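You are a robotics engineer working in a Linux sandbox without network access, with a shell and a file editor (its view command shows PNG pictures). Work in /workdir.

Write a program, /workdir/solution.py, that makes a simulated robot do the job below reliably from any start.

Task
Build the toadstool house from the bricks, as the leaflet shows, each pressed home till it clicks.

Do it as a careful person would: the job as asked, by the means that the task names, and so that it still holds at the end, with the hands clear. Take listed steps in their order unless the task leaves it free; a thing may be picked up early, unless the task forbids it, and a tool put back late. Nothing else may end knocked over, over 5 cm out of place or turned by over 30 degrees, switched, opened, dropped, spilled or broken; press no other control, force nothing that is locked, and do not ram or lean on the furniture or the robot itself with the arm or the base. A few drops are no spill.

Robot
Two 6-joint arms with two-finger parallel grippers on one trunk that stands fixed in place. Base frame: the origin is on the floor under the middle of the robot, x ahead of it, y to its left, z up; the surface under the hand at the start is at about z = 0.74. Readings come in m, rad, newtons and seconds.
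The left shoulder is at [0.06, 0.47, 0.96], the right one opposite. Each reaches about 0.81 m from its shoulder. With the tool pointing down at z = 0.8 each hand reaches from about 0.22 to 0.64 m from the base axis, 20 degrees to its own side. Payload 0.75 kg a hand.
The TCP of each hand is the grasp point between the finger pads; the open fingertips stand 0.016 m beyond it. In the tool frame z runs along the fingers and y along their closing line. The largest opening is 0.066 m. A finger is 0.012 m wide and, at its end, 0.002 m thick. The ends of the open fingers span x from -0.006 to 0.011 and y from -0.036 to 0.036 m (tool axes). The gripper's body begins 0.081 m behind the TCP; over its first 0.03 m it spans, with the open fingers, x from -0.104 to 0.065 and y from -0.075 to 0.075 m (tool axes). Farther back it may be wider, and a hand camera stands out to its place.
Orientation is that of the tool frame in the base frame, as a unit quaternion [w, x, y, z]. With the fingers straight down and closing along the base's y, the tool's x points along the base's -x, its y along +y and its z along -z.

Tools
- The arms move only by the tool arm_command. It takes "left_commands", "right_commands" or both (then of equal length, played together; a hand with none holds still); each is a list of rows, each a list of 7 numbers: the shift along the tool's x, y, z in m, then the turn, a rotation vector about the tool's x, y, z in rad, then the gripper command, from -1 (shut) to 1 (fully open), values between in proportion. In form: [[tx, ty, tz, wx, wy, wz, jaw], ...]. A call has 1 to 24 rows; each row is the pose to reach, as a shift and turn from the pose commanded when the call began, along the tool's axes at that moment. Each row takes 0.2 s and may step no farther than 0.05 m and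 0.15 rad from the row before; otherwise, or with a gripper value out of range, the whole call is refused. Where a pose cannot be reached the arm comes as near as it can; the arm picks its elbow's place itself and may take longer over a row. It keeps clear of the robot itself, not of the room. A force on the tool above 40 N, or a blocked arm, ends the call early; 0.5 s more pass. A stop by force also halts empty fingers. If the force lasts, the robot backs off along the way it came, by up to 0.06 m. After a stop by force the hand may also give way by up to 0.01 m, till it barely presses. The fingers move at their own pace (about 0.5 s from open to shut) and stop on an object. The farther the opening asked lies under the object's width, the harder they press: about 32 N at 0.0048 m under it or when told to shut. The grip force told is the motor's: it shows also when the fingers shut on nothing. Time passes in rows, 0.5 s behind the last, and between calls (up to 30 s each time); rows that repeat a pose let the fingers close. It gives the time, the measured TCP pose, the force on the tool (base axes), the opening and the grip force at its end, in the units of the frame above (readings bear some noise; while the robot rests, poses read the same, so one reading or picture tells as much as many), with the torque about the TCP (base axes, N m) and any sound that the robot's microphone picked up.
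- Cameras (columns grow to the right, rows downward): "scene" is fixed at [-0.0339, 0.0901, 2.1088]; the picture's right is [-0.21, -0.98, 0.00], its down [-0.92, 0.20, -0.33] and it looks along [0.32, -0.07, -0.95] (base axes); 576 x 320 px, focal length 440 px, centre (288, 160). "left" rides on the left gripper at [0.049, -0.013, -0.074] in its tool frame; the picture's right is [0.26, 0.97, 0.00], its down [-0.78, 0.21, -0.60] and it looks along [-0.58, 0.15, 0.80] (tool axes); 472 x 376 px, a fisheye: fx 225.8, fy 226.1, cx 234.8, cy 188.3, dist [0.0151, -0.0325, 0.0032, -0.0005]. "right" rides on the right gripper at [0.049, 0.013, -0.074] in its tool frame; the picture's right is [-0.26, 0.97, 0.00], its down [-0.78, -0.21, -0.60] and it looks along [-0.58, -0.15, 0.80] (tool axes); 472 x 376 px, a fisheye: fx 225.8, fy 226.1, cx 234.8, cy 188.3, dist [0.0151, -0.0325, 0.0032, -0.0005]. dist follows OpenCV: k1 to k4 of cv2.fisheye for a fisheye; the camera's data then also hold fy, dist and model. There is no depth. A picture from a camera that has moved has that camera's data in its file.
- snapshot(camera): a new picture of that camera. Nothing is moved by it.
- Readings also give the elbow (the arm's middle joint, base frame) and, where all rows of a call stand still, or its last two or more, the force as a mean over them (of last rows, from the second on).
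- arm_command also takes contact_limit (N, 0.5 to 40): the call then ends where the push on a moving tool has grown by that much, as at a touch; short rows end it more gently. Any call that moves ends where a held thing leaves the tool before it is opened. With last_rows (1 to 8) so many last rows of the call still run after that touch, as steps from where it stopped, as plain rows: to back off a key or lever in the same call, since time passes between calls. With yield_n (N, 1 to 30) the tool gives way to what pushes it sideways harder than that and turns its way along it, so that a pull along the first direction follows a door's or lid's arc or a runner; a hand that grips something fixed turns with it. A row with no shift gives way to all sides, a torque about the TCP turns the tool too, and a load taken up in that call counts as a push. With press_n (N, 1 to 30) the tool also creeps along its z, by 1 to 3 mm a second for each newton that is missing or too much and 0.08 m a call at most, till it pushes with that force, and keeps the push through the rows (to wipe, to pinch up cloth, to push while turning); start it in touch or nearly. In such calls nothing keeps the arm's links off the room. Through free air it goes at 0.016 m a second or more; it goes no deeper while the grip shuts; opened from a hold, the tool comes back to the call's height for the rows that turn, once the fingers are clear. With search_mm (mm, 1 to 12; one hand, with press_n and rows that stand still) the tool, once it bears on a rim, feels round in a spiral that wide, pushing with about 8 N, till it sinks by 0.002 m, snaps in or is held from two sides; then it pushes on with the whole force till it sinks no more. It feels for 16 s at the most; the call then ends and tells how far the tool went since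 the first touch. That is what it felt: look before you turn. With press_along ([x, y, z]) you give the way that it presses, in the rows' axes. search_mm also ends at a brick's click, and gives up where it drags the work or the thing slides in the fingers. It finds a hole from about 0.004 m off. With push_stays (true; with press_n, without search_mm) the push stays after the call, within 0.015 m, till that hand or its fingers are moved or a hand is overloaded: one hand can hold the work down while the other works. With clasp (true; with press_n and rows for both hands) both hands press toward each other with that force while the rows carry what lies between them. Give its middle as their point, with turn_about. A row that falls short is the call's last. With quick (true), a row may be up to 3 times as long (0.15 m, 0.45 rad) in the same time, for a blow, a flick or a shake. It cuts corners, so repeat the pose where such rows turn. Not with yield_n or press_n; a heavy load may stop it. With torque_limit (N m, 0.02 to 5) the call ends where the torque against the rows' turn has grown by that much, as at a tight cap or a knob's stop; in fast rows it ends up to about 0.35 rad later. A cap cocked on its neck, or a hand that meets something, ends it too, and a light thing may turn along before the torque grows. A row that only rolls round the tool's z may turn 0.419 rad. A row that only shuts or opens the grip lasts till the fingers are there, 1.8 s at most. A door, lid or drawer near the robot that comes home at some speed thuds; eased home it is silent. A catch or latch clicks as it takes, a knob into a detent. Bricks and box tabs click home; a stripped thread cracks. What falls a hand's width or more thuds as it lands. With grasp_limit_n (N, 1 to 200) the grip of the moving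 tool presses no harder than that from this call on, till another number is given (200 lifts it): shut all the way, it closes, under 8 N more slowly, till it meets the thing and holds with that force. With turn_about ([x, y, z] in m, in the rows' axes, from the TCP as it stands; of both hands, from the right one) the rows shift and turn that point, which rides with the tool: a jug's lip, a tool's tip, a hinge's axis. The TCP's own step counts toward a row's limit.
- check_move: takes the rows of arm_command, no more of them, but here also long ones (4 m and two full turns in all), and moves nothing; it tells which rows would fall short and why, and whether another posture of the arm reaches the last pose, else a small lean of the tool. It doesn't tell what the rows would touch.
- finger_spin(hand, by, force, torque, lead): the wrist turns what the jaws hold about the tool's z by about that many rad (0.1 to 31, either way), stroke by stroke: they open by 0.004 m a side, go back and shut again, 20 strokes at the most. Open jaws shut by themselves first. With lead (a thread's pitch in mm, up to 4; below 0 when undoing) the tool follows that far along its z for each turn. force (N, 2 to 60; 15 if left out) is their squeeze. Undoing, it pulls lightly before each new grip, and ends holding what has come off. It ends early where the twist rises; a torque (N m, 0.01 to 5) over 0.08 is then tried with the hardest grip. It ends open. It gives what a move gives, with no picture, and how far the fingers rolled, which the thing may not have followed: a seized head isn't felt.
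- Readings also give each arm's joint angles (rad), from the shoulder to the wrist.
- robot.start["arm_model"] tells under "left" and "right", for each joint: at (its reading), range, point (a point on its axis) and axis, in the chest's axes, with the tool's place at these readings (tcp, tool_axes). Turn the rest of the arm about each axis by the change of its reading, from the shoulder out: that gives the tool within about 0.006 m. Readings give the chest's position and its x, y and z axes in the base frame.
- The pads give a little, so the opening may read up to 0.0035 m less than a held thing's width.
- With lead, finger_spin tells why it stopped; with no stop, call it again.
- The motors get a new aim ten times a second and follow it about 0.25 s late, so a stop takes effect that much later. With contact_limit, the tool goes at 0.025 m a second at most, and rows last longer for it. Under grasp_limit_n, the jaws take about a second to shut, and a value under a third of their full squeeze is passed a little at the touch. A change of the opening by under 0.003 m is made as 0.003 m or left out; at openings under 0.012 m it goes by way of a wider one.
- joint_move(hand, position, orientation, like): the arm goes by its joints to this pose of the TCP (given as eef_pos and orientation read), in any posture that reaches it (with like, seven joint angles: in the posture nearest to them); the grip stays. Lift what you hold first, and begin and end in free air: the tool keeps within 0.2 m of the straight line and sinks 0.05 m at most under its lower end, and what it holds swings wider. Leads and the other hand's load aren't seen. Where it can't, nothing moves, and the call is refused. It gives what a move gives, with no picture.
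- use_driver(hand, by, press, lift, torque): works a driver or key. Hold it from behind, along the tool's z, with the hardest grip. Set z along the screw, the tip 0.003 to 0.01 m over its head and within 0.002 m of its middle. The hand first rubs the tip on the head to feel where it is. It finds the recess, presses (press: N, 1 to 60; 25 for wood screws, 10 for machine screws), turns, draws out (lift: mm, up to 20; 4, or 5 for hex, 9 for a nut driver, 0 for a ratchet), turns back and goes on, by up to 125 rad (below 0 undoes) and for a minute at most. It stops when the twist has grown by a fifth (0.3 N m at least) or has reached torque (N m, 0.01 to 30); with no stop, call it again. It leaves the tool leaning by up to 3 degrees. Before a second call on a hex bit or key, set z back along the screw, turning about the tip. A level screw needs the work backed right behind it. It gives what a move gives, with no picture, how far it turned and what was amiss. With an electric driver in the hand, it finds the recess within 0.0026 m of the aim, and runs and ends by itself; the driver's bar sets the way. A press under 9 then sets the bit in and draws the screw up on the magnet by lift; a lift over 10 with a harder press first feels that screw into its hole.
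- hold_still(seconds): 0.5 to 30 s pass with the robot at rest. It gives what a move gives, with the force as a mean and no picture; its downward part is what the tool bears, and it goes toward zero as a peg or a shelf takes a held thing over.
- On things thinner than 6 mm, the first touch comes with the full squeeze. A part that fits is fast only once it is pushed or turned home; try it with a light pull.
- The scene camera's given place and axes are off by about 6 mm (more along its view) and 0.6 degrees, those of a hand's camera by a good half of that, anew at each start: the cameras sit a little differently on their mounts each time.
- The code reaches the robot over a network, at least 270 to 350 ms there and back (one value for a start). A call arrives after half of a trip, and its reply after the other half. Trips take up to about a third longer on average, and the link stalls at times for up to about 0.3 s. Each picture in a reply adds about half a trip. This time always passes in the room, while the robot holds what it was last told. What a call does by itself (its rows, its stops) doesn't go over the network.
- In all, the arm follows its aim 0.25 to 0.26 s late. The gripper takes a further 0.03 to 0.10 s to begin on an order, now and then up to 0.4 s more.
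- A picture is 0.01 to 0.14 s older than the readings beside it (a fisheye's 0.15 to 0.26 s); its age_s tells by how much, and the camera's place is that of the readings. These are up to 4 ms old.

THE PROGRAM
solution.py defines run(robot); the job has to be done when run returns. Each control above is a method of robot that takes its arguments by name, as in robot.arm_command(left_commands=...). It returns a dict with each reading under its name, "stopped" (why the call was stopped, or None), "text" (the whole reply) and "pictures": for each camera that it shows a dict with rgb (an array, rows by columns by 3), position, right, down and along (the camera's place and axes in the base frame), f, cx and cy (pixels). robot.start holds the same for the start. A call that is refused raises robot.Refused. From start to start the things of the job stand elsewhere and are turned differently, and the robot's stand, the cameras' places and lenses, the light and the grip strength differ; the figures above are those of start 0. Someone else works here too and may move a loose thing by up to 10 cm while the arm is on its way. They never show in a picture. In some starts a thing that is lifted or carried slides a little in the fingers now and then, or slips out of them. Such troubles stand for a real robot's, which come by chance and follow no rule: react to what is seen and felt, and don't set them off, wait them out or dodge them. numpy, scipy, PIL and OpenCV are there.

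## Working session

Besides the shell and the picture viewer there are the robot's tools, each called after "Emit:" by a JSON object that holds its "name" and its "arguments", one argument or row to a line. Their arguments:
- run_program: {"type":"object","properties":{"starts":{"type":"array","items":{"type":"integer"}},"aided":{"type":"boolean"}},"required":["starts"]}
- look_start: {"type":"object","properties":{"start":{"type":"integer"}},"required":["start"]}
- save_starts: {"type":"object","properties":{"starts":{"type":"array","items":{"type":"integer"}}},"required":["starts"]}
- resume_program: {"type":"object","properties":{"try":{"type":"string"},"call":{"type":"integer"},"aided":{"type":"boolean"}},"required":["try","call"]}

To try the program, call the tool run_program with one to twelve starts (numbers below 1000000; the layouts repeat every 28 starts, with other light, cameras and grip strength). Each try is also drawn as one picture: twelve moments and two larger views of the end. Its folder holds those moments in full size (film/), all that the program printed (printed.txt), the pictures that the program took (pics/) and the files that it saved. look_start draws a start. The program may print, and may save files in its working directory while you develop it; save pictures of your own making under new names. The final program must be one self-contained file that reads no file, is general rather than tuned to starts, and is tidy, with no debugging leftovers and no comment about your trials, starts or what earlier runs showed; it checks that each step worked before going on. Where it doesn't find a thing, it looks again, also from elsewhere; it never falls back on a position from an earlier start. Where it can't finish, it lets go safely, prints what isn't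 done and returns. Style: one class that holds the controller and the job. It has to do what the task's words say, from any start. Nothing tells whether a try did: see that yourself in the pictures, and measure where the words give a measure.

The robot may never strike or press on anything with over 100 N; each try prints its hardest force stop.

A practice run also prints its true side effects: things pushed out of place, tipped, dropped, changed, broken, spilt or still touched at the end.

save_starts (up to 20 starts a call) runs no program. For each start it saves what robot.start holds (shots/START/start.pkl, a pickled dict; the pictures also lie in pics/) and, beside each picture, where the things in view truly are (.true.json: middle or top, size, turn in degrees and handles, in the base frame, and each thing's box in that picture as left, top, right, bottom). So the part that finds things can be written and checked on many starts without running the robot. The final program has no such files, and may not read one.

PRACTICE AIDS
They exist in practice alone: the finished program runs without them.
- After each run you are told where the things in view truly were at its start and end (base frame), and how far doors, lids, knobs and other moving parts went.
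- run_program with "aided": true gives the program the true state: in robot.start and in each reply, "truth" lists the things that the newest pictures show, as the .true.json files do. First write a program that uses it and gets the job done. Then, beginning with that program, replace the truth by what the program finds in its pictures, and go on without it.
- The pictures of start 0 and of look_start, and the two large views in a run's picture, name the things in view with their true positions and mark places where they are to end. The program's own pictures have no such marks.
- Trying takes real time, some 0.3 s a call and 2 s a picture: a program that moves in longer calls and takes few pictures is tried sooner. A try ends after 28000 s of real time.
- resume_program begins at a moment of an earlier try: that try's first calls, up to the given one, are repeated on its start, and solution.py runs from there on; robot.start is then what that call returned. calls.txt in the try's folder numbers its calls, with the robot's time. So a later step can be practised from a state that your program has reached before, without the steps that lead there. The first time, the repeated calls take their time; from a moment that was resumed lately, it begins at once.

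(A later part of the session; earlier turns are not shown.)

Emit:
{"name": "run_program", "arguments": {
  "starts": [95,96,97,98,99,100,101,103,104,105,106,107]
}}

```text
start 95: the program ran to its end; ended at 1143 s after 671 calls; force stops 0; side effects: none; picture: runs/047_start95/film.png
truly, at the start (base frame, m): green base plate middle [0.516, 0.03, 0.745], turned 173.0 degrees; white two-by-two brick middle [0.324, -0.066, 0.752], turned -163.0 degrees; white two-by-two brick middle [0.336, -0.3, 0.752], turned -158.0 degrees; yellow two-by-two brick middle [0.469, -0.073, 0.752], turned -80.0 degrees; yellow two-by-two brick middle [0.376, 0.016, 0.752], turned -6.0 degrees; white two-by-six arch brick middle [0.447, -0.274, 0.752], turned 21.0 degrees; red two-by-four brick middle [0.495, 0.368, 0.752], turned 119.0 degrees; red two-by-four brick middle [0.492, -0.159, 0.752], turned -133.0 degrees; white two-by-two brick middle [0.3, -0.148, 0.752], turned 56.0 degrees; red two-by-two brick middle [0.302, 0.168, 0.752], turned 75.0 degrees; red two-by-two sloped brick middle [0.41, 0.438, 0.752], turned 11.0 degrees; red two-by-two sloped brick middle [0.264, 0.048, 0.752], turned 174.0 degrees; red two-by-two brick middle [0.402, 0.129, 0.752], turned 11.0 degrees; red two-by-two sloped brick middle [0.418, -0.145, 0.752], turned -101.0 degrees; white two-by-two sloped brick middle [0.37, 0.067, 0.752], turned 169.0 degrees; red two-by-four building plate middle [0.541, 0.198, 0.745], turned 41.0 degrees
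truly, at the end (base frame, m): green base plate middle [0.496, 0.242, 0.745], turned -135.0 degrees; white two-by-two brick middle [0.53, 0.254, 0.758], turned -45.0 degrees; white two-by-two brick middle [0.519, 0.242, 0.835], turned -45.0 degrees; yellow two-by-two brick middle [0.485, 0.208, 0.777], turned -135.0 degrees; yellow two-by-two brick middle [0.53, 0.254, 0.777], turned 135.0 degrees; white two-by-six arch brick middle [0.508, 0.231, 0.796], turned 45.0 degrees; red two-by-four brick middle [0.53, 0.254, 0.816], turned -135.0 degrees; red two-by-four brick middle [0.485, 0.208, 0.816], turned -135.0 degrees; white two-by-two brick middle [0.485, 0.208, 0.758], turned -45.0 degrees; red two-by-two brick middle [0.508, 0.231, 0.854], turned -45.0 degrees; red two-by-two sloped brick middle [0.541, 0.265, 0.835], turned 45.0 degrees; red two-by-two sloped brick middle [0.474, 0.197, 0.835], turned -135.0 degrees; red two-by-two brick middle [0.496, 0.22, 0.835], turned -45.0 degrees; red two-by-two sloped brick middle [0.53, 0.254, 0.854], turned 45.0 degrees; white two-by-two sloped brick middle [0.485, 0.208, 0.854], turned -135.0 degrees; red two-by-four building plate middle [0.508, 0.231, 0.867], turned -135.0 degrees
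The house is built.

start 96: the program ran to its end; ended at 1206 s after 681 calls; force stops 0; side effects: none; picture: runs/047_start96/film.png
truly, at the start (base frame, m): green base plate middle [0.584, 0.091, 0.745], turned -86.0 degrees; white two-by-two brick middle [0.473, 0.034, 0.752], turned 58.0 degrees; white two-by-two brick middle [0.34, -0.194, 0.752], turned -160.0 degrees; yellow two-by-two brick middle [0.589, -0.038, 0.752], turned 145.0 degrees; yellow two-by-two brick middle [0.416, 0.1, 0.752], turned 14.0 degrees; white two-by-six arch brick middle [0.618, -0.233, 0.752], turned -169.0 degrees; red two-by-four brick middle [0.486, -0.059, 0.752], turned -82.0 degrees; red two-by-four brick middle [0.372, -0.091, 0.752], turned 26.0 degrees; white two-by-two brick middle [0.58, -0.399, 0.752], turned -59.0 degrees; red two-by-two brick middle [0.584, 0.198, 0.752], turned 54.0 degrees; red two-by-two sloped brick middle [0.501, 0.435, 0.752], turned 87.0 degrees; red two-by-two sloped brick middle [0.424, -0.341, 0.752], turned 54.0 degrees; red two-by-two brick middle [0.502, 0.238, 0.752], turned 58.0 degrees; red two-by-two sloped brick middle [0.498, -0.253, 0.752], turned -119.0 degrees; white two-by-two sloped brick middle [0.371, 0.297, 0.752], turned -179.0 degrees; red two-by-four building plate middle [0.572, 0.337, 0.745], turned 124.0 degrees
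truly, at the end (base frame, m): green base plate middle [0.439, 0.149, 0.745], turned -130.0 degrees; white two-by-two brick middle [0.472, 0.163, 0.758], turned 140.0 degrees; white two-by-two brick middle [0.431, 0.114, 0.758], turned 140.0 degrees; yellow two-by-two brick middle [0.431, 0.114, 0.777], turned 140.0 degrees; yellow two-by-two brick middle [0.472, 0.163, 0.777], turned 140.0 degrees; white two-by-six arch brick middle [0.451, 0.138, 0.796], turned -130.0 degrees; red two-by-four brick middle [0.431, 0.114, 0.816], turned -130.0 degrees; red two-by-four brick middle [0.472, 0.163, 0.816], turned -130.0 degrees; white two-by-two brick middle [0.462, 0.151, 0.835], turned 50.0 degrees; red two-by-two brick middle [0.451, 0.138, 0.854], turned -40.0 degrees; red two-by-two sloped brick middle [0.472, 0.163, 0.854], turned 50.0 degrees; red two-by-two brick middle [0.441, 0.126, 0.835], turned -130.0 degrees; red two-by-two sloped brick middle [0.421, 0.101, 0.835], turned -130.0 degrees; white two-by-two sloped brick middle [0.431, 0.114, 0.854], turned -130.0 degrees; red two-by-four building plate middle [0.451, 0.138, 0.867], turned 50.0 degrees; orange round brick middle [0.445, 0.206, 0.758], turned -40.0 degrees
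The house is built.

start 97: the program ran to its end; ended at 1034 s after 609 calls; force stops 0; side effects: none; picture: runs/047_start97/film.png
truly, at the start (base frame, m): green base plate middle [0.56, 0.068, 0.745], turned -67.0 degrees; white two-by-two brick middle [0.343, 0.023, 0.752], turned 132.0 degrees; white two-by-two brick middle [0.519, -0.18, 0.752], turned -166.0 degrees; yellow two-by-two brick middle [0.318, -0.102, 0.752], turned -138.0 degrees; yellow two-by-two brick middle [0.273, 0.032, 0.752], turned 8.0 degrees; white two-by-six arch brick middle [0.457, -0.106, 0.752], turned 177.0 degrees; red two-by-four brick middle [0.368, 0.237, 0.752], turned 5.0 degrees; red two-by-four brick middle [0.526, -0.277, 0.752], turned 110.0 degrees; white two-by-two brick middle [0.285, 0.094, 0.752], turned 146.0 degrees; red two-by-two brick middle [0.422, 0.022, 0.752], turned -82.0 degrees; red two-by-two sloped brick middle [0.3, 0.2, 0.752], turned -170.0 degrees; red two-by-two sloped brick middle [0.345, -0.173, 0.752], turned -158.0 degrees; red two-by-two brick middle [0.436, 0.314, 0.752], turned 89.0 degrees; red two-by-two sloped brick middle [0.36, -0.317, 0.752], turned -27.0 degrees; white two-by-two sloped brick middle [0.615, 0.188, 0.752], turned -76.0 degrees; red two-by-four building plate middle [0.554, 0.431, 0.745], turned -20.0 degrees
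truly, at the end (base frame, m): green base plate middle [0.478, 0.284, 0.745], turned -107.0 degrees; white two-by-two brick middle [0.484, 0.248, 0.758], turned 73.0 degrees; white two-by-two brick middle [0.498, 0.294, 0.835], turned -16.0 degrees; yellow two-by-two brick middle [0.484, 0.248, 0.777], turned 163.0 degrees; yellow two-by-two brick middle [0.502, 0.31, 0.777], turned 163.0 degrees; white two-by-six arch brick middle [0.493, 0.279, 0.796], turned -107.0 degrees; red two-by-four brick middle [0.502, 0.31, 0.816], turned 73.0 degrees; red two-by-four brick middle [0.484, 0.248, 0.816], turned 73.0 degrees; white two-by-two brick middle [0.502, 0.31, 0.758], turned -107.0 degrees; red two-by-two brick middle [0.488, 0.264, 0.835], turned -107.0 degrees; red two-by-two sloped brick middle [0.507, 0.325, 0.835], turned 73.0 degrees; red two-by-two sloped brick middle [0.479, 0.233, 0.835], turned -107.0 degrees; red two-by-two brick middle [0.493, 0.279, 0.854], turned -17.0 degrees; red two-by-two sloped brick middle [0.502, 0.31, 0.854], turned 73.0 degrees; white two-by-two sloped brick middle [0.484, 0.248, 0.854], turned -107.0 degrees; red two-by-four building plate middle [0.493, 0.279, 0.867], turned -107.0 degrees
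The house is built.

start 98: the program ran to its end; ended at 1198 s after 671 calls; force stops 0; side effects: none; picture: runs/047_start98/film.png
truly, at the start (base frame, m): green base plate middle [0.446, 0.036, 0.745], turned -90.0 degrees; white two-by-two brick middle [0.549, -0.184, 0.752], turned -143.0 degrees; white two-by-two brick middle [0.564, 0.062, 0.752], turned 107.0 degrees; yellow two-by-two brick middle [0.327, -0.361, 0.752], turned -76.0 degrees; yellow two-by-two brick middle [0.541, 0.227, 0.752], turned -78.0 degrees; white two-by-six arch brick middle [0.58, -0.274, 0.752], turned 139.0 degrees; red two-by-four brick middle [0.295, 0.345, 0.752], turned -74.0 degrees; red two-by-four brick middle [0.462, -0.335, 0.752], turned 49.0 degrees; white two-by-two brick middle [0.398, -0.087, 0.752], turned 174.0 degrees; red two-by-two brick middle [0.561, 0.001, 0.752], turned 35.0 degrees; red two-by-two sloped brick middle [0.399, 0.17, 0.752], turned 9.0 degrees; red two-by-two sloped brick middle [0.353, 0.046, 0.752], turned 107.0 degrees; red two-by-two brick middle [0.471, 0.393, 0.752], turned -130.0 degrees; red two-by-two sloped brick middle [0.327, 0.12, 0.752], turned 60.0 degrees; white two-by-two sloped brick middle [0.362, 0.311, 0.752], turned 101.0 degrees; red two-by-four building plate middle [0.439, 0.245, 0.745], turned 87.0 degrees
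truly, at the end (base frame, m): green base plate middle [0.451, 0.126, 0.745], turned -112.0 degrees; white two-by-two brick middle [0.472, 0.135, 0.835], turned -22.0 degrees; white two-by-two brick middle [0.478, 0.15, 0.758], turned -112.0 degrees; yellow two-by-two brick middle [0.454, 0.09, 0.777], turned -112.0 degrees; yellow two-by-two brick middle [0.478, 0.15, 0.777], turned -22.0 degrees; white two-by-six arch brick middle [0.466, 0.12, 0.796], turned -112.0 degrees; red two-by-four brick middle [0.478, 0.15, 0.816], turned 68.0 degrees; red two-by-four brick middle [0.454, 0.09, 0.816], turned 68.0 degrees; white two-by-two brick middle [0.454, 0.09, 0.758], turned 68.0 degrees; red two-by-two brick middle [0.466, 0.12, 0.854], turned -22.0 degrees; red two-by-two sloped brick middle [0.478, 0.15, 0.854], turned 68.0 degrees; red two-by-two sloped brick middle [0.484, 0.164, 0.835], turned 68.0 degrees; red two-by-two brick middle [0.46, 0.105, 0.835], turned 158.0 degrees; red two-by-two sloped brick middle [0.448, 0.076, 0.835], turned -112.0 degrees; white two-by-two sloped brick middle [0.454, 0.09, 0.854], turned -112.0 degrees; red two-by-four building plate middle [0.466, 0.12, 0.867], turned 67.0 degrees
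The house is built.

start 99: the program ran to its end; ended at 1051 s after 584 calls; force stops 0; side effects: none; picture: runs/047_start99/film.png
truly, at the start (base frame, m): green base plate middle [0.494, 0.017, 0.745], turned -143.0 degrees; white two-by-two brick middle [0.458, -0.365, 0.752], turned -174.0 degrees; white two-by-two brick middle [0.537, -0.186, 0.752], turned 55.0 degrees; yellow two-by-two brick middle [0.433, -0.098, 0.752], turned -44.0 degrees; yellow two-by-two brick middle [0.492, 0.251, 0.752], turned 77.0 degrees; white two-by-six arch brick middle [0.365, -0.182, 0.752], turned 81.0 degrees; red two-by-four brick middle [0.321, 0.081, 0.752], turned 55.0 degrees; red two-by-four brick middle [0.295, -0.296, 0.752], turned 87.0 degrees; white two-by-two brick middle [0.597, -0.246, 0.752], turned -34.0 degrees; red two-by-two brick middle [0.539, 0.359, 0.752], turned -101.0 degrees; red two-by-two sloped brick middle [0.324, 0.324, 0.752], turned -124.0 degrees; red two-by-two sloped brick middle [0.566, -0.125, 0.752], turned 84.0 degrees; red two-by-two brick middle [0.31, -0.061, 0.752], turned -16.0 degrees; red two-by-two sloped brick middle [0.29, -0.141, 0.752], turned 11.0 degrees; white two-by-two sloped brick middle [0.474, 0.467, 0.752], turned 115.0 degrees; red two-by-four building plate middle [0.446, 0.166, 0.745], turned -24.0 degrees
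truly, at the end (base frame, m): green base plate middle [0.427, 0.128, 0.745], turned -135.0 degrees; white two-by-two brick middle [0.461, 0.139, 0.758], turned 135.0 degrees; yellow two-by-two brick middle [0.415, 0.094, 0.777], turned -135.0 degrees; yellow two-by-two brick middle [0.461, 0.139, 0.777], turned 135.0 degrees; white two-by-six arch brick middle [0.438, 0.117, 0.797], turned -135.0 degrees; red two-by-four brick middle [0.46, 0.139, 0.816], turned -135.0 degrees; red two-by-four brick middle [0.415, 0.094, 0.816], turned 45.0 degrees; white two-by-two brick middle [0.415, 0.094, 0.758], turned -135.0 degrees; red two-by-two brick middle [0.438, 0.117, 0.854], turned 135.0 degrees; red two-by-two brick middle [0.426, 0.106, 0.835], turned -45.0 degrees; red two-by-two sloped brick middle [0.404, 0.083, 0.835], turned -135.0 degrees; white two-by-two sloped brick middle [0.415, 0.094, 0.854], turned -135.0 degrees; red two-by-four building plate middle [0.437, 0.117, 0.867], turned -135.0 degrees; orange round brick middle [0.438, 0.184, 0.758], turned 135.0 degrees; blue round brick middle [0.37, 0.116, 0.758], turned -135.0 degrees
The house is built.

start 100: the program ran to its end; ended at 1335 s after 741 calls; force stops 0; side effects: none; picture: runs/047_start100/film.png
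truly, at the start (base frame, m): green base plate middle [0.321, -0.119, 0.745], turned -150.0 degrees; white two-by-two brick middle [0.517, 0.005, 0.752], turned 138.0 degrees; white two-by-two brick middle [0.457, -0.309, 0.752], turned 129.0 degrees; yellow two-by-two brick middle [0.419, -0.387, 0.752], turned -39.0 degrees; yellow two-by-two brick middle [0.526, 0.114, 0.752], turned 133.0 degrees; white two-by-six arch brick middle [0.398, 0.056, 0.752], turned 71.0 degrees; red two-by-four brick middle [0.43, 0.397, 0.752], turned -115.0 degrees; red two-by-four brick middle [0.452, -0.164, 0.752], turned -4.0 degrees; white two-by-two brick middle [0.526, -0.136, 0.752], turned 120.0 degrees; red two-by-two brick middle [0.419, 0.296, 0.752], turned 35.0 degrees; red two-by-two sloped brick middle [0.491, 0.216, 0.752], turned 135.0 degrees; red two-by-two sloped brick middle [0.322, -0.381, 0.752], turned -142.0 degrees; red two-by-two brick middle [0.35, 0.223, 0.752], turned -38.0 degrees; red two-by-two sloped brick middle [0.467, -0.066, 0.752], turned -77.0 degrees; white two-by-two sloped brick middle [0.271, 0.129, 0.752], turned -104.0 degrees; red two-by-four building plate middle [0.272, 0.328, 0.745], turned 166.0 degrees
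truly, at the end (base frame, m): green base plate middle [0.394, 0.07, 0.745], turned -154.0 degrees; white two-by-two brick middle [0.43, 0.07, 0.758], turned -154.0 degrees; white two-by-two brick middle [0.416, 0.063, 0.835], turned -154.0 degrees; yellow two-by-two brick middle [0.372, 0.042, 0.777], turned -154.0 degrees; yellow two-by-two brick middle [0.43, 0.07, 0.777], turned -64.0 degrees; white two-by-six arch brick middle [0.401, 0.056, 0.797], turned -154.0 degrees; red two-by-four brick middle [0.43, 0.07, 0.816], turned -154.0 degrees; red two-by-four brick middle [0.373, 0.042, 0.816], turned 26.0 degrees; white two-by-two brick middle [0.372, 0.042, 0.758], turned -64.0 degrees; red two-by-two brick middle [0.401, 0.056, 0.854], turned -64.0 degrees; red two-by-two sloped brick middle [0.444, 0.077, 0.835], turned 26.0 degrees; red two-by-two sloped brick middle [0.43, 0.07, 0.854], turned 26.0 degrees; red two-by-two brick middle [0.387, 0.049, 0.835], turned -154.0 degrees; red two-by-two sloped brick middle [0.358, 0.035, 0.835], turned -154.0 degrees; white two-by-two sloped brick middle [0.373, 0.042, 0.854], turned -154.0 degrees; red two-by-four building plate middle [0.401, 0.056, 0.867], turned 26.0 degrees
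The house is built.

start 101: the program ran to its end; ended at 1071 s after 617 calls; force stops 0; side effects: none; picture: runs/047_start101/film.png
truly, at the start (base frame, m): green base plate middle [0.511, -0.019, 0.745], turned 43.0 degrees; white two-by-two brick middle [0.308, -0.291, 0.752], turned 105.0 degrees; white two-by-two brick middle [0.603, -0.137, 0.752], turned -76.0 degrees; yellow two-by-two brick middle [0.377, -0.136, 0.752], turned -88.0 degrees; yellow two-by-two brick middle [0.524, 0.208, 0.752], turned 118.0 degrees; white two-by-six arch brick middle [0.507, -0.327, 0.752], turned -50.0 degrees; red two-by-four brick middle [0.324, 0.456, 0.752], turned 12.0 degrees; red two-by-four brick middle [0.409, -0.207, 0.752], turned -42.0 degrees; white two-by-two brick middle [0.372, 0.203, 0.752], turned 167.0 degrees; red two-by-two brick middle [0.373, 0.136, 0.752], turned -163.0 degrees; red two-by-two sloped brick middle [0.531, 0.428, 0.752], turned 143.0 degrees; red two-by-two sloped brick middle [0.343, -0.029, 0.752], turned -39.0 degrees; red two-by-two brick middle [0.453, 0.169, 0.752], turned 27.0 degrees; red two-by-two sloped brick middle [0.343, -0.371, 0.752], turned 165.0 degrees; white two-by-two sloped brick middle [0.379, 0.065, 0.752], turned 114.0 degrees; red two-by-four building plate middle [0.412, 0.301, 0.745], turned 127.0 degrees
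truly, at the end (base frame, m): green base plate middle [0.399, 0.071, 0.745], turned 39.0 degrees; white two-by-two brick middle [0.422, 0.069, 0.835], turned -51.0 degrees; white two-by-two brick middle [0.384, 0.039, 0.758], turned -51.0 degrees; yellow two-by-two brick middle [0.384, 0.039, 0.777], turned -141.0 degrees; yellow two-by-two brick middle [0.434, 0.079, 0.777], turned -141.0 degrees; white two-by-six arch brick middle [0.409, 0.059, 0.796], turned 39.0 degrees; red two-by-four brick middle [0.434, 0.079, 0.816], turned 39.0 degrees; red two-by-four brick middle [0.384, 0.039, 0.816], turned 39.0 degrees; white two-by-two brick middle [0.434, 0.079, 0.758], turned -141.0 degrees; red two-by-two brick middle [0.397, 0.049, 0.835], turned 129.0 degrees; red two-by-two sloped brick middle [0.372, 0.029, 0.835], turned -141.0 degrees; red two-by-two sloped brick middle [0.446, 0.089, 0.835], turned 39.0 degrees; red two-by-two brick middle [0.409, 0.059, 0.854], turned -51.0 degrees; red two-by-two sloped brick middle [0.434, 0.079, 0.854], turned 39.0 degrees; white two-by-two sloped brick middle [0.384, 0.039, 0.854], turned -141.0 degrees; red two-by-four building plate middle [0.409, 0.059, 0.867], turned 39.0 degrees
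The house is built.

start 103: the program ran to its end; ended at 1131 s after 693 calls; force stops 0; side effects: none; picture: runs/047_start103/film.png
truly, at the start (base frame, m): green base plate middle [0.437, -0.057, 0.745], turned -164.0 degrees; white two-by-two brick middle [0.394, -0.275, 0.752], turned -91.0 degrees; white two-by-two brick middle [0.553, 0.034, 0.752], turned -5.0 degrees; yellow two-by-two brick middle [0.428, -0.162, 0.752], turned -6.0 degrees; yellow two-by-two brick middle [0.324, -0.002, 0.752], turned 48.0 degrees; white two-by-six arch brick middle [0.48, -0.378, 0.752], turned 54.0 degrees; red two-by-four brick middle [0.429, 0.235, 0.752], turned -32.0 degrees; red two-by-four brick middle [0.534, -0.163, 0.752], turned 21.0 degrees; white two-by-two brick middle [0.521, 0.136, 0.752], turned -147.0 degrees; red two-by-two brick middle [0.519, 0.363, 0.752], turned -140.0 degrees; red two-by-two sloped brick middle [0.403, 0.046, 0.752], turned 174.0 degrees; red two-by-two sloped brick middle [0.487, -0.28, 0.752], turned 102.0 degrees; red two-by-two brick middle [0.434, 0.109, 0.752], turned -147.0 degrees; red two-by-two sloped brick middle [0.608, -0.196, 0.752], turned -102.0 degrees; white two-by-two sloped brick middle [0.456, 0.307, 0.752], turned -137.0 degrees; red two-by-four building plate middle [0.629, 0.214, 0.745], turned 109.0 degrees
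truly, at the end (base frame, m): green base plate middle [0.397, 0.141, 0.745], turned -162.0 degrees; white two-by-two brick middle [0.417, 0.13, 0.835], turned 108.0 degrees; white two-by-two brick middle [0.371, 0.116, 0.758], turned -162.0 degrees; yellow two-by-two brick middle [0.371, 0.116, 0.777], turned -72.0 degrees; yellow two-by-two brick middle [0.432, 0.135, 0.777], turned 108.0 degrees; white two-by-six arch brick middle [0.402, 0.125, 0.796], turned 18.0 degrees; red two-by-four brick middle [0.432, 0.135, 0.816], turned 18.0 degrees; red two-by-four brick middle [0.371, 0.116, 0.816], turned 18.0 degrees; white two-by-two brick middle [0.432, 0.135, 0.758], turned -72.0 degrees; red two-by-two brick middle [0.402, 0.126, 0.854], turned 108.0 degrees; red two-by-two sloped brick middle [0.447, 0.14, 0.835], turned 18.0 degrees; red two-by-two sloped brick middle [0.432, 0.135, 0.854], turned 18.0 degrees; red two-by-two brick middle [0.386, 0.121, 0.835], turned 108.0 degrees; red two-by-two sloped brick middle [0.356, 0.111, 0.835], turned -162.0 degrees; white two-by-two sloped brick middle [0.371, 0.116, 0.854], turned -162.0 degrees; red two-by-four building plate middle [0.402, 0.126, 0.867], turned 18.0 degrees
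The house is built.

start 104: the program ran to its end; ended at 1241 s after 703 calls; force stops 0; side effects: none; picture: runs/047_start104/film.png
truly, at the start (base frame, m): green base plate middle [0.396, 0.28, 0.745], turned -108.0 degrees; white two-by-two brick middle [0.465, 0.029, 0.752], turned -79.0 degrees; white two-by-two brick middle [0.383, -0.072, 0.752], turned -105.0 degrees; yellow two-by-two brick middle [0.477, -0.187, 0.752], turned 145.0 degrees; yellow two-by-two brick middle [0.345, 0.122, 0.752], turned -60.0 degrees; white two-by-six arch brick middle [0.59, -0.211, 0.752], turned -113.0 degrees; red two-by-four brick middle [0.558, 0.07, 0.752], turned -170.0 degrees; red two-by-four brick middle [0.639, -0.315, 0.752], turned 120.0 degrees; white two-by-two brick middle [0.43, -0.321, 0.752], turned 87.0 degrees; red two-by-two brick middle [0.539, 0.325, 0.752], turned 63.0 degrees; red two-by-two sloped brick middle [0.378, -0.003, 0.752], turned 10.0 degrees; red two-by-two sloped brick middle [0.345, -0.286, 0.752], turned 103.0 degrees; red two-by-two brick middle [0.364, 0.447, 0.752], turned 10.0 degrees; red two-by-two sloped brick middle [0.532, -0.112, 0.752], turned -82.0 degrees; white two-by-two sloped brick middle [0.271, 0.417, 0.752], turned 111.0 degrees; red two-by-four building plate middle [0.448, 0.429, 0.745], turned -23.0 degrees
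truly, at the end (base frame, m): green base plate middle [0.389, 0.291, 0.745], turned -109.0 degrees; white two-by-two brick middle [0.414, 0.316, 0.758], turned 72.0 degrees; white two-by-two brick middle [0.394, 0.255, 0.758], turned 162.0 degrees; yellow two-by-two brick middle [0.394, 0.255, 0.777], turned 72.0 degrees; yellow two-by-two brick middle [0.414, 0.316, 0.777], turned 72.0 degrees; white two-by-six arch brick middle [0.404, 0.286, 0.797], turned 71.0 degrees; red two-by-four brick middle [0.414, 0.316, 0.816], turned -109.0 degrees; red two-by-four brick middle [0.394, 0.255, 0.816], turned -109.0 degrees; white two-by-two brick middle [0.409, 0.301, 0.835], turned -109.0 degrees; red two-by-two brick middle [0.399, 0.27, 0.835], turned -109.0 degrees; red two-by-two sloped brick middle [0.42, 0.331, 0.835], turned 72.0 degrees; red two-by-two sloped brick middle [0.415, 0.316, 0.854], turned 71.0 degrees; red two-by-two sloped brick middle [0.389, 0.24, 0.835], turned -108.0 degrees; white two-by-two sloped brick middle [0.394, 0.255, 0.854], turned -109.0 degrees; red two-by-four building plate middle [0.405, 0.285, 0.867], turned -109.0 degrees; orange round brick middle [0.374, 0.346, 0.758], turned -108.0 degrees
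The house is built.

start 105: the program ran to its end; ended at 1156 s after 665 calls; force stops 0; side effects: none; picture: runs/047_start105/film.png
truly, at the start (base frame, m): green base plate middle [0.624, 0.113, 0.745], turned -138.0 degrees; white two-by-two brick middle [0.377, -0.023, 0.752], turned 91.0 degrees; white two-by-two brick middle [0.437, -0.184, 0.752], turned 10.0 degrees; yellow two-by-two brick middle [0.358, -0.19, 0.752], turned 84.0 degrees; yellow two-by-two brick middle [0.414, 0.06, 0.752], turned -42.0 degrees; white two-by-six arch brick middle [0.596, -0.182, 0.752], turned 7.0 degrees; red two-by-four brick middle [0.472, -0.021, 0.752], turned -143.0 degrees; red two-by-four brick middle [0.567, -0.042, 0.752], turned 41.0 degrees; white two-by-two brick middle [0.377, -0.081, 0.752], turned -89.0 degrees; red two-by-two brick middle [0.519, 0.246, 0.752], turned 55.0 degrees; red two-by-two sloped brick middle [0.511, 0.311, 0.752], turned -136.0 degrees; red two-by-two sloped brick middle [0.394, -0.261, 0.752], turned -63.0 degrees; red two-by-two brick middle [0.382, 0.131, 0.752], turned 140.0 degrees; red two-by-two sloped brick middle [0.332, -0.286, 0.752], turned -10.0 degrees; white two-by-two sloped brick middle [0.331, 0.286, 0.752], turned -101.0 degrees; red two-by-four building plate middle [0.492, 0.435, 0.745], turned 51.0 degrees
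truly, at the end (base frame, m): green base plate middle [0.515, 0.221, 0.745], turned -107.0 degrees; white two-by-two brick middle [0.54, 0.246, 0.758], turned -107.0 degrees; white two-by-two brick middle [0.535, 0.231, 0.835], turned 163.0 degrees; yellow two-by-two brick middle [0.521, 0.185, 0.777], turned -17.0 degrees; yellow two-by-two brick middle [0.54, 0.246, 0.777], turned 73.0 degrees; white two-by-six arch brick middle [0.53, 0.216, 0.796], turned 73.0 degrees; red two-by-four brick middle [0.54, 0.246, 0.816], turned 73.0 degrees; red two-by-four brick middle [0.521, 0.185, 0.816], turned 73.0 degrees; white two-by-two brick middle [0.521, 0.185, 0.758], turned 163.0 degrees; red two-by-two brick middle [0.525, 0.201, 0.835], turned -17.0 degrees; red two-by-two sloped brick middle [0.544, 0.262, 0.835], turned 73.0 degrees; red two-by-two sloped brick middle [0.516, 0.17, 0.835], turned -107.0 degrees; red two-by-two brick middle [0.53, 0.216, 0.854], turned 73.0 degrees; red two-by-two sloped brick middle [0.54, 0.246, 0.854], turned 73.0 degrees; white two-by-two sloped brick middle [0.52, 0.185, 0.854], turned -107.0 degrees; red two-by-four building plate middle [0.53, 0.216, 0.867], turned -107.0 degrees
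The house is built.

start 106: the program ran to its end; ended at 1057 s after 604 calls; force stops 0; side effects: none; picture: runs/047_start106/film.png
truly, at the start (base frame, m): green base plate middle [0.518, 0.038, 0.745], turned -31.0 degrees; white two-by-two brick middle [0.375, 0.091, 0.752], turned -82.0 degrees; white two-by-two brick middle [0.602, -0.076, 0.752], turned 110.0 degrees; yellow two-by-two brick middle [0.411, -0.19, 0.752], turned -106.0 degrees; yellow two-by-two brick middle [0.373, 0.199, 0.752], turned 55.0 degrees; white two-by-six arch brick middle [0.412, -0.398, 0.752], turned -122.0 degrees; red two-by-four brick middle [0.481, -0.128, 0.752], turned -33.0 degrees; red two-by-four brick middle [0.499, 0.185, 0.752], turned 168.0 degrees; white two-by-two brick middle [0.305, -0.113, 0.752], turned -85.0 degrees; red two-by-two brick middle [0.454, 0.277, 0.752], turned 64.0 degrees; red two-by-two sloped brick middle [0.316, 0.103, 0.752], turned -180.0 degrees; red two-by-two sloped brick middle [0.502, -0.214, 0.752], turned 51.0 degrees; red two-by-two brick middle [0.295, 0.172, 0.752], turned 175.0 degrees; red two-by-two sloped brick middle [0.525, -0.318, 0.752], turned 160.0 degrees; white two-by-two sloped brick middle [0.645, 0.334, 0.752], turned 149.0 degrees; red two-by-four building plate middle [0.357, 0.314, 0.745], turned -20.0 degrees
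truly, at the end (base frame, m): green base plate middle [0.435, 0.167, 0.745], turned 22.0 degrees; white two-by-two brick middle [0.471, 0.164, 0.758], turned -68.0 degrees; white two-by-two brick middle [0.456, 0.158, 0.835], turned -158.0 degrees; yellow two-by-two brick middle [0.411, 0.14, 0.777], turned 112.0 degrees; yellow two-by-two brick middle [0.471, 0.164, 0.777], turned 112.0 degrees; white two-by-six arch brick middle [0.441, 0.152, 0.796], turned -158.0 degrees; red two-by-four brick middle [0.411, 0.14, 0.816], turned 22.0 degrees; red two-by-four brick middle [0.471, 0.164, 0.816], turned -158.0 degrees; white two-by-two brick middle [0.411, 0.14, 0.758], turned 112.0 degrees; red two-by-two brick middle [0.426, 0.146, 0.835], turned -68.0 degrees; red two-by-two sloped brick middle [0.486, 0.17, 0.835], turned 21.0 degrees; red two-by-two sloped brick middle [0.396, 0.134, 0.835], turned -158.0 degrees; red two-by-two brick middle [0.441, 0.152, 0.854], turned 111.0 degrees; red two-by-two sloped brick middle [0.471, 0.164, 0.854], turned 22.0 degrees; white two-by-two sloped brick middle [0.411, 0.14, 0.854], turned -158.0 degrees; red two-by-four building plate middle [0.441, 0.152, 0.867], turned -158.0 degrees
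The house is built.

start 107: the program ran to its end; ended at 911 s after 511 calls; force stops 0; side effects: none; picture: runs/047_start107/film.png
truly, at the start (base frame, m): green base plate middle [0.505, -0.055, 0.745], turned 10.0 degrees; white two-by-two brick middle [0.299, 0.145, 0.752], turned 13.0 degrees; white two-by-two brick middle [0.331, -0.115, 0.752], turned 66.0 degrees; yellow two-by-two brick middle [0.351, 0.089, 0.752], turned -98.0 degrees; yellow two-by-two brick middle [0.309, 0.217, 0.752], turned 14.0 degrees; white two-by-six arch brick middle [0.402, -0.323, 0.752], turned -46.0 degrees; red two-by-four brick middle [0.342, 0.434, 0.752], turned -87.0 degrees; red two-by-four brick middle [0.564, 0.179, 0.752], turned 84.0 degrees; white two-by-two brick middle [0.39, -0.09, 0.752], turned 72.0 degrees; red two-by-two brick middle [0.507, 0.397, 0.752], turned 62.0 degrees; red two-by-two sloped brick middle [0.461, 0.139, 0.752], turned 163.0 degrees; red two-by-two sloped brick middle [0.277, 0.034, 0.752], turned 106.0 degrees; red two-by-two brick middle [0.572, 0.272, 0.752], turned 144.0 degrees; red two-by-two sloped brick middle [0.547, -0.194, 0.752], turned 31.0 degrees; white two-by-two sloped brick middle [0.464, 0.533, 0.752], turned 63.0 degrees; red two-by-four building plate middle [0.473, 0.33, 0.745], turned -165.0 degrees
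truly, at the end (base frame, m): green base plate middle [0.45, 0.137, 0.745], turned 30.0 degrees; white two-by-two brick middle [0.486, 0.139, 0.758], turned 119.0 degrees; white two-by-two brick middle [0.472, 0.131, 0.835], turned 120.0 degrees; yellow two-by-two brick middle [0.486, 0.139, 0.777], turned -61.0 degrees; yellow two-by-two brick middle [0.43, 0.108, 0.777], turned -61.0 degrees; white two-by-six arch brick middle [0.458, 0.123, 0.797], turned 30.0 degrees; red two-by-four brick middle [0.43, 0.108, 0.816], turned -150.0 degrees; red two-by-four brick middle [0.486, 0.139, 0.816], turned -150.0 degrees; white two-by-two brick middle [0.43, 0.108, 0.758], turned -60.0 degrees; red two-by-two brick middle [0.458, 0.123, 0.854], turned -60.0 degrees; red two-by-two sloped brick middle [0.5, 0.147, 0.835], turned 29.0 degrees; red two-by-two sloped brick middle [0.416, 0.1, 0.835], turned -150.0 degrees; red two-by-two brick middle [0.444, 0.115, 0.835], turned 29.0 degrees; red two-by-two sloped brick middle [0.486, 0.139, 0.854], turned 29.0 degrees; white two-by-two sloped brick middle [0.43, 0.107, 0.854], turned -151.0 degrees; red two-by-four building plate middle [0.458, 0.123, 0.867], turned 29.0 degrees
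The house is built.
```

```bash
cd /workdir; python - <<'E'
import glob,cv2,numpy as np
W=np.zeros((3*300,4*376,3),np.uint8)
for k,s in enumerate([95,96,97,98,99,100,101,103,104,105,106,107]):
    p=sorted(glob.glob(f'runs/047_start{s}/pics/*.png'),key=lambda p:int(p.split('/')[-1].split('_')[0]))[-1]
    im=cv2.resize(cv2.imread(p)[0:270,70:408],(376,300),interpolation=cv2.INTER_CUBIC)
    cv2.putText(im,str(s),(4,20),0,0.7,(0,0,0),4); cv2.putText(im,str(s),(4,20),0,0.7,(0,255,255),2)
    W[k//4*300:k//4*300+300,k%4*376:k%4*376+376]=im
cv2.imwrite('/tmp/ends.png',W)
E
md5sum solution.py bak/final_040.py runs/047_start95/solution.py; cat runs/047_*/printed.txt | sort | uniq -c; grep -n 'open(\|pickle\|dbg\|truth' solution.py | head; tail -32 solution.py
```

```text
dd245082506231ca14c2ad955220a6ea  solution.py
dd245082506231ca14c2ad955220a6ea  bak/final_040.py
dd245082506231ca14c2ad955220a6ea  runs/047_start95/solution.py
     12 The house is built.
            print(f"With {self.done} of {len(STEPS)} bricks built in: {mishap}")
            return False
        return True

    def persist(self, action):
        """Does the action, anew after each mishap, a few times at most; tells whether it got through."""
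        return self.attempt(action) or any(self.attempt(self.recover, action) for _ in range(5))

    def build(self):
        """Does the leaflet's steps in their order, clears the hands and tells how far it got."""
        for step in STEPS[self.done:]:
            if not self.persist(lambda: self.add_brick(step)):
                break
            self.done += 1
        for _ in range(2):
            if self.clicks < self.done == len(STEPS):
                self.persist(self.firm_up)
        self.persist(self.recover)
        for hand in SIDE:
            self.persist(lambda: self.park(hand))
        if self.done < len(STEPS):
            print("Not built in: " + ", ".join(f"{step.colour} {step.kind}" for step in STEPS[self.done:]))
        elif self.clicks < len(STEPS):
            print("The house stands, but not every brick was heard to click home.")
        else:
            print("The house is built.")


def run(robot):
    builder = Builder(robot)
    builder.attempt(builder.prepare)
    builder.build()
```

View /tmp/ends.png

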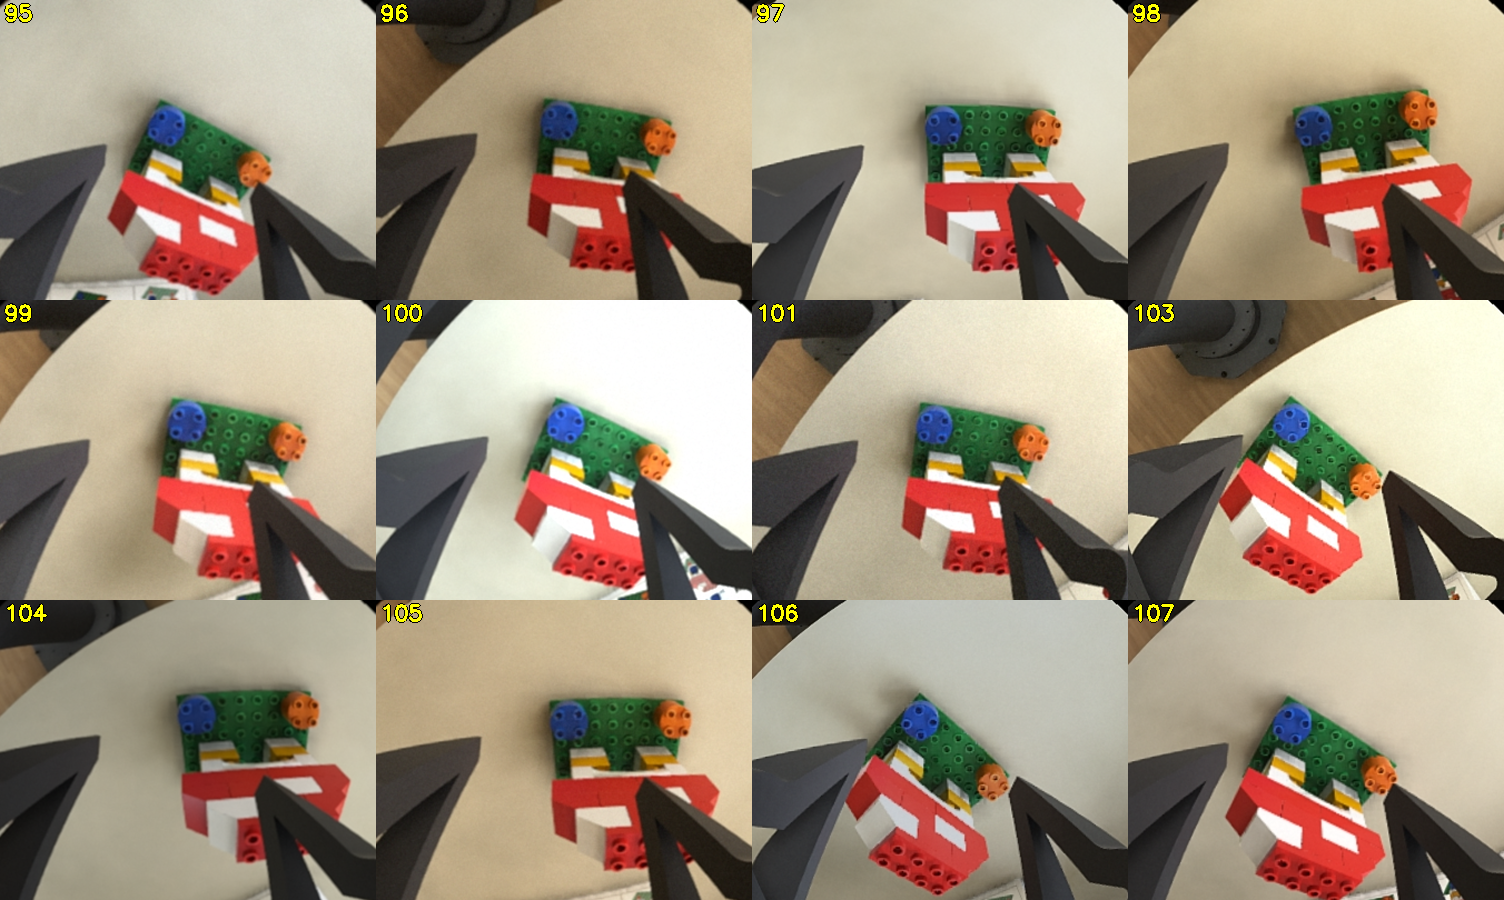

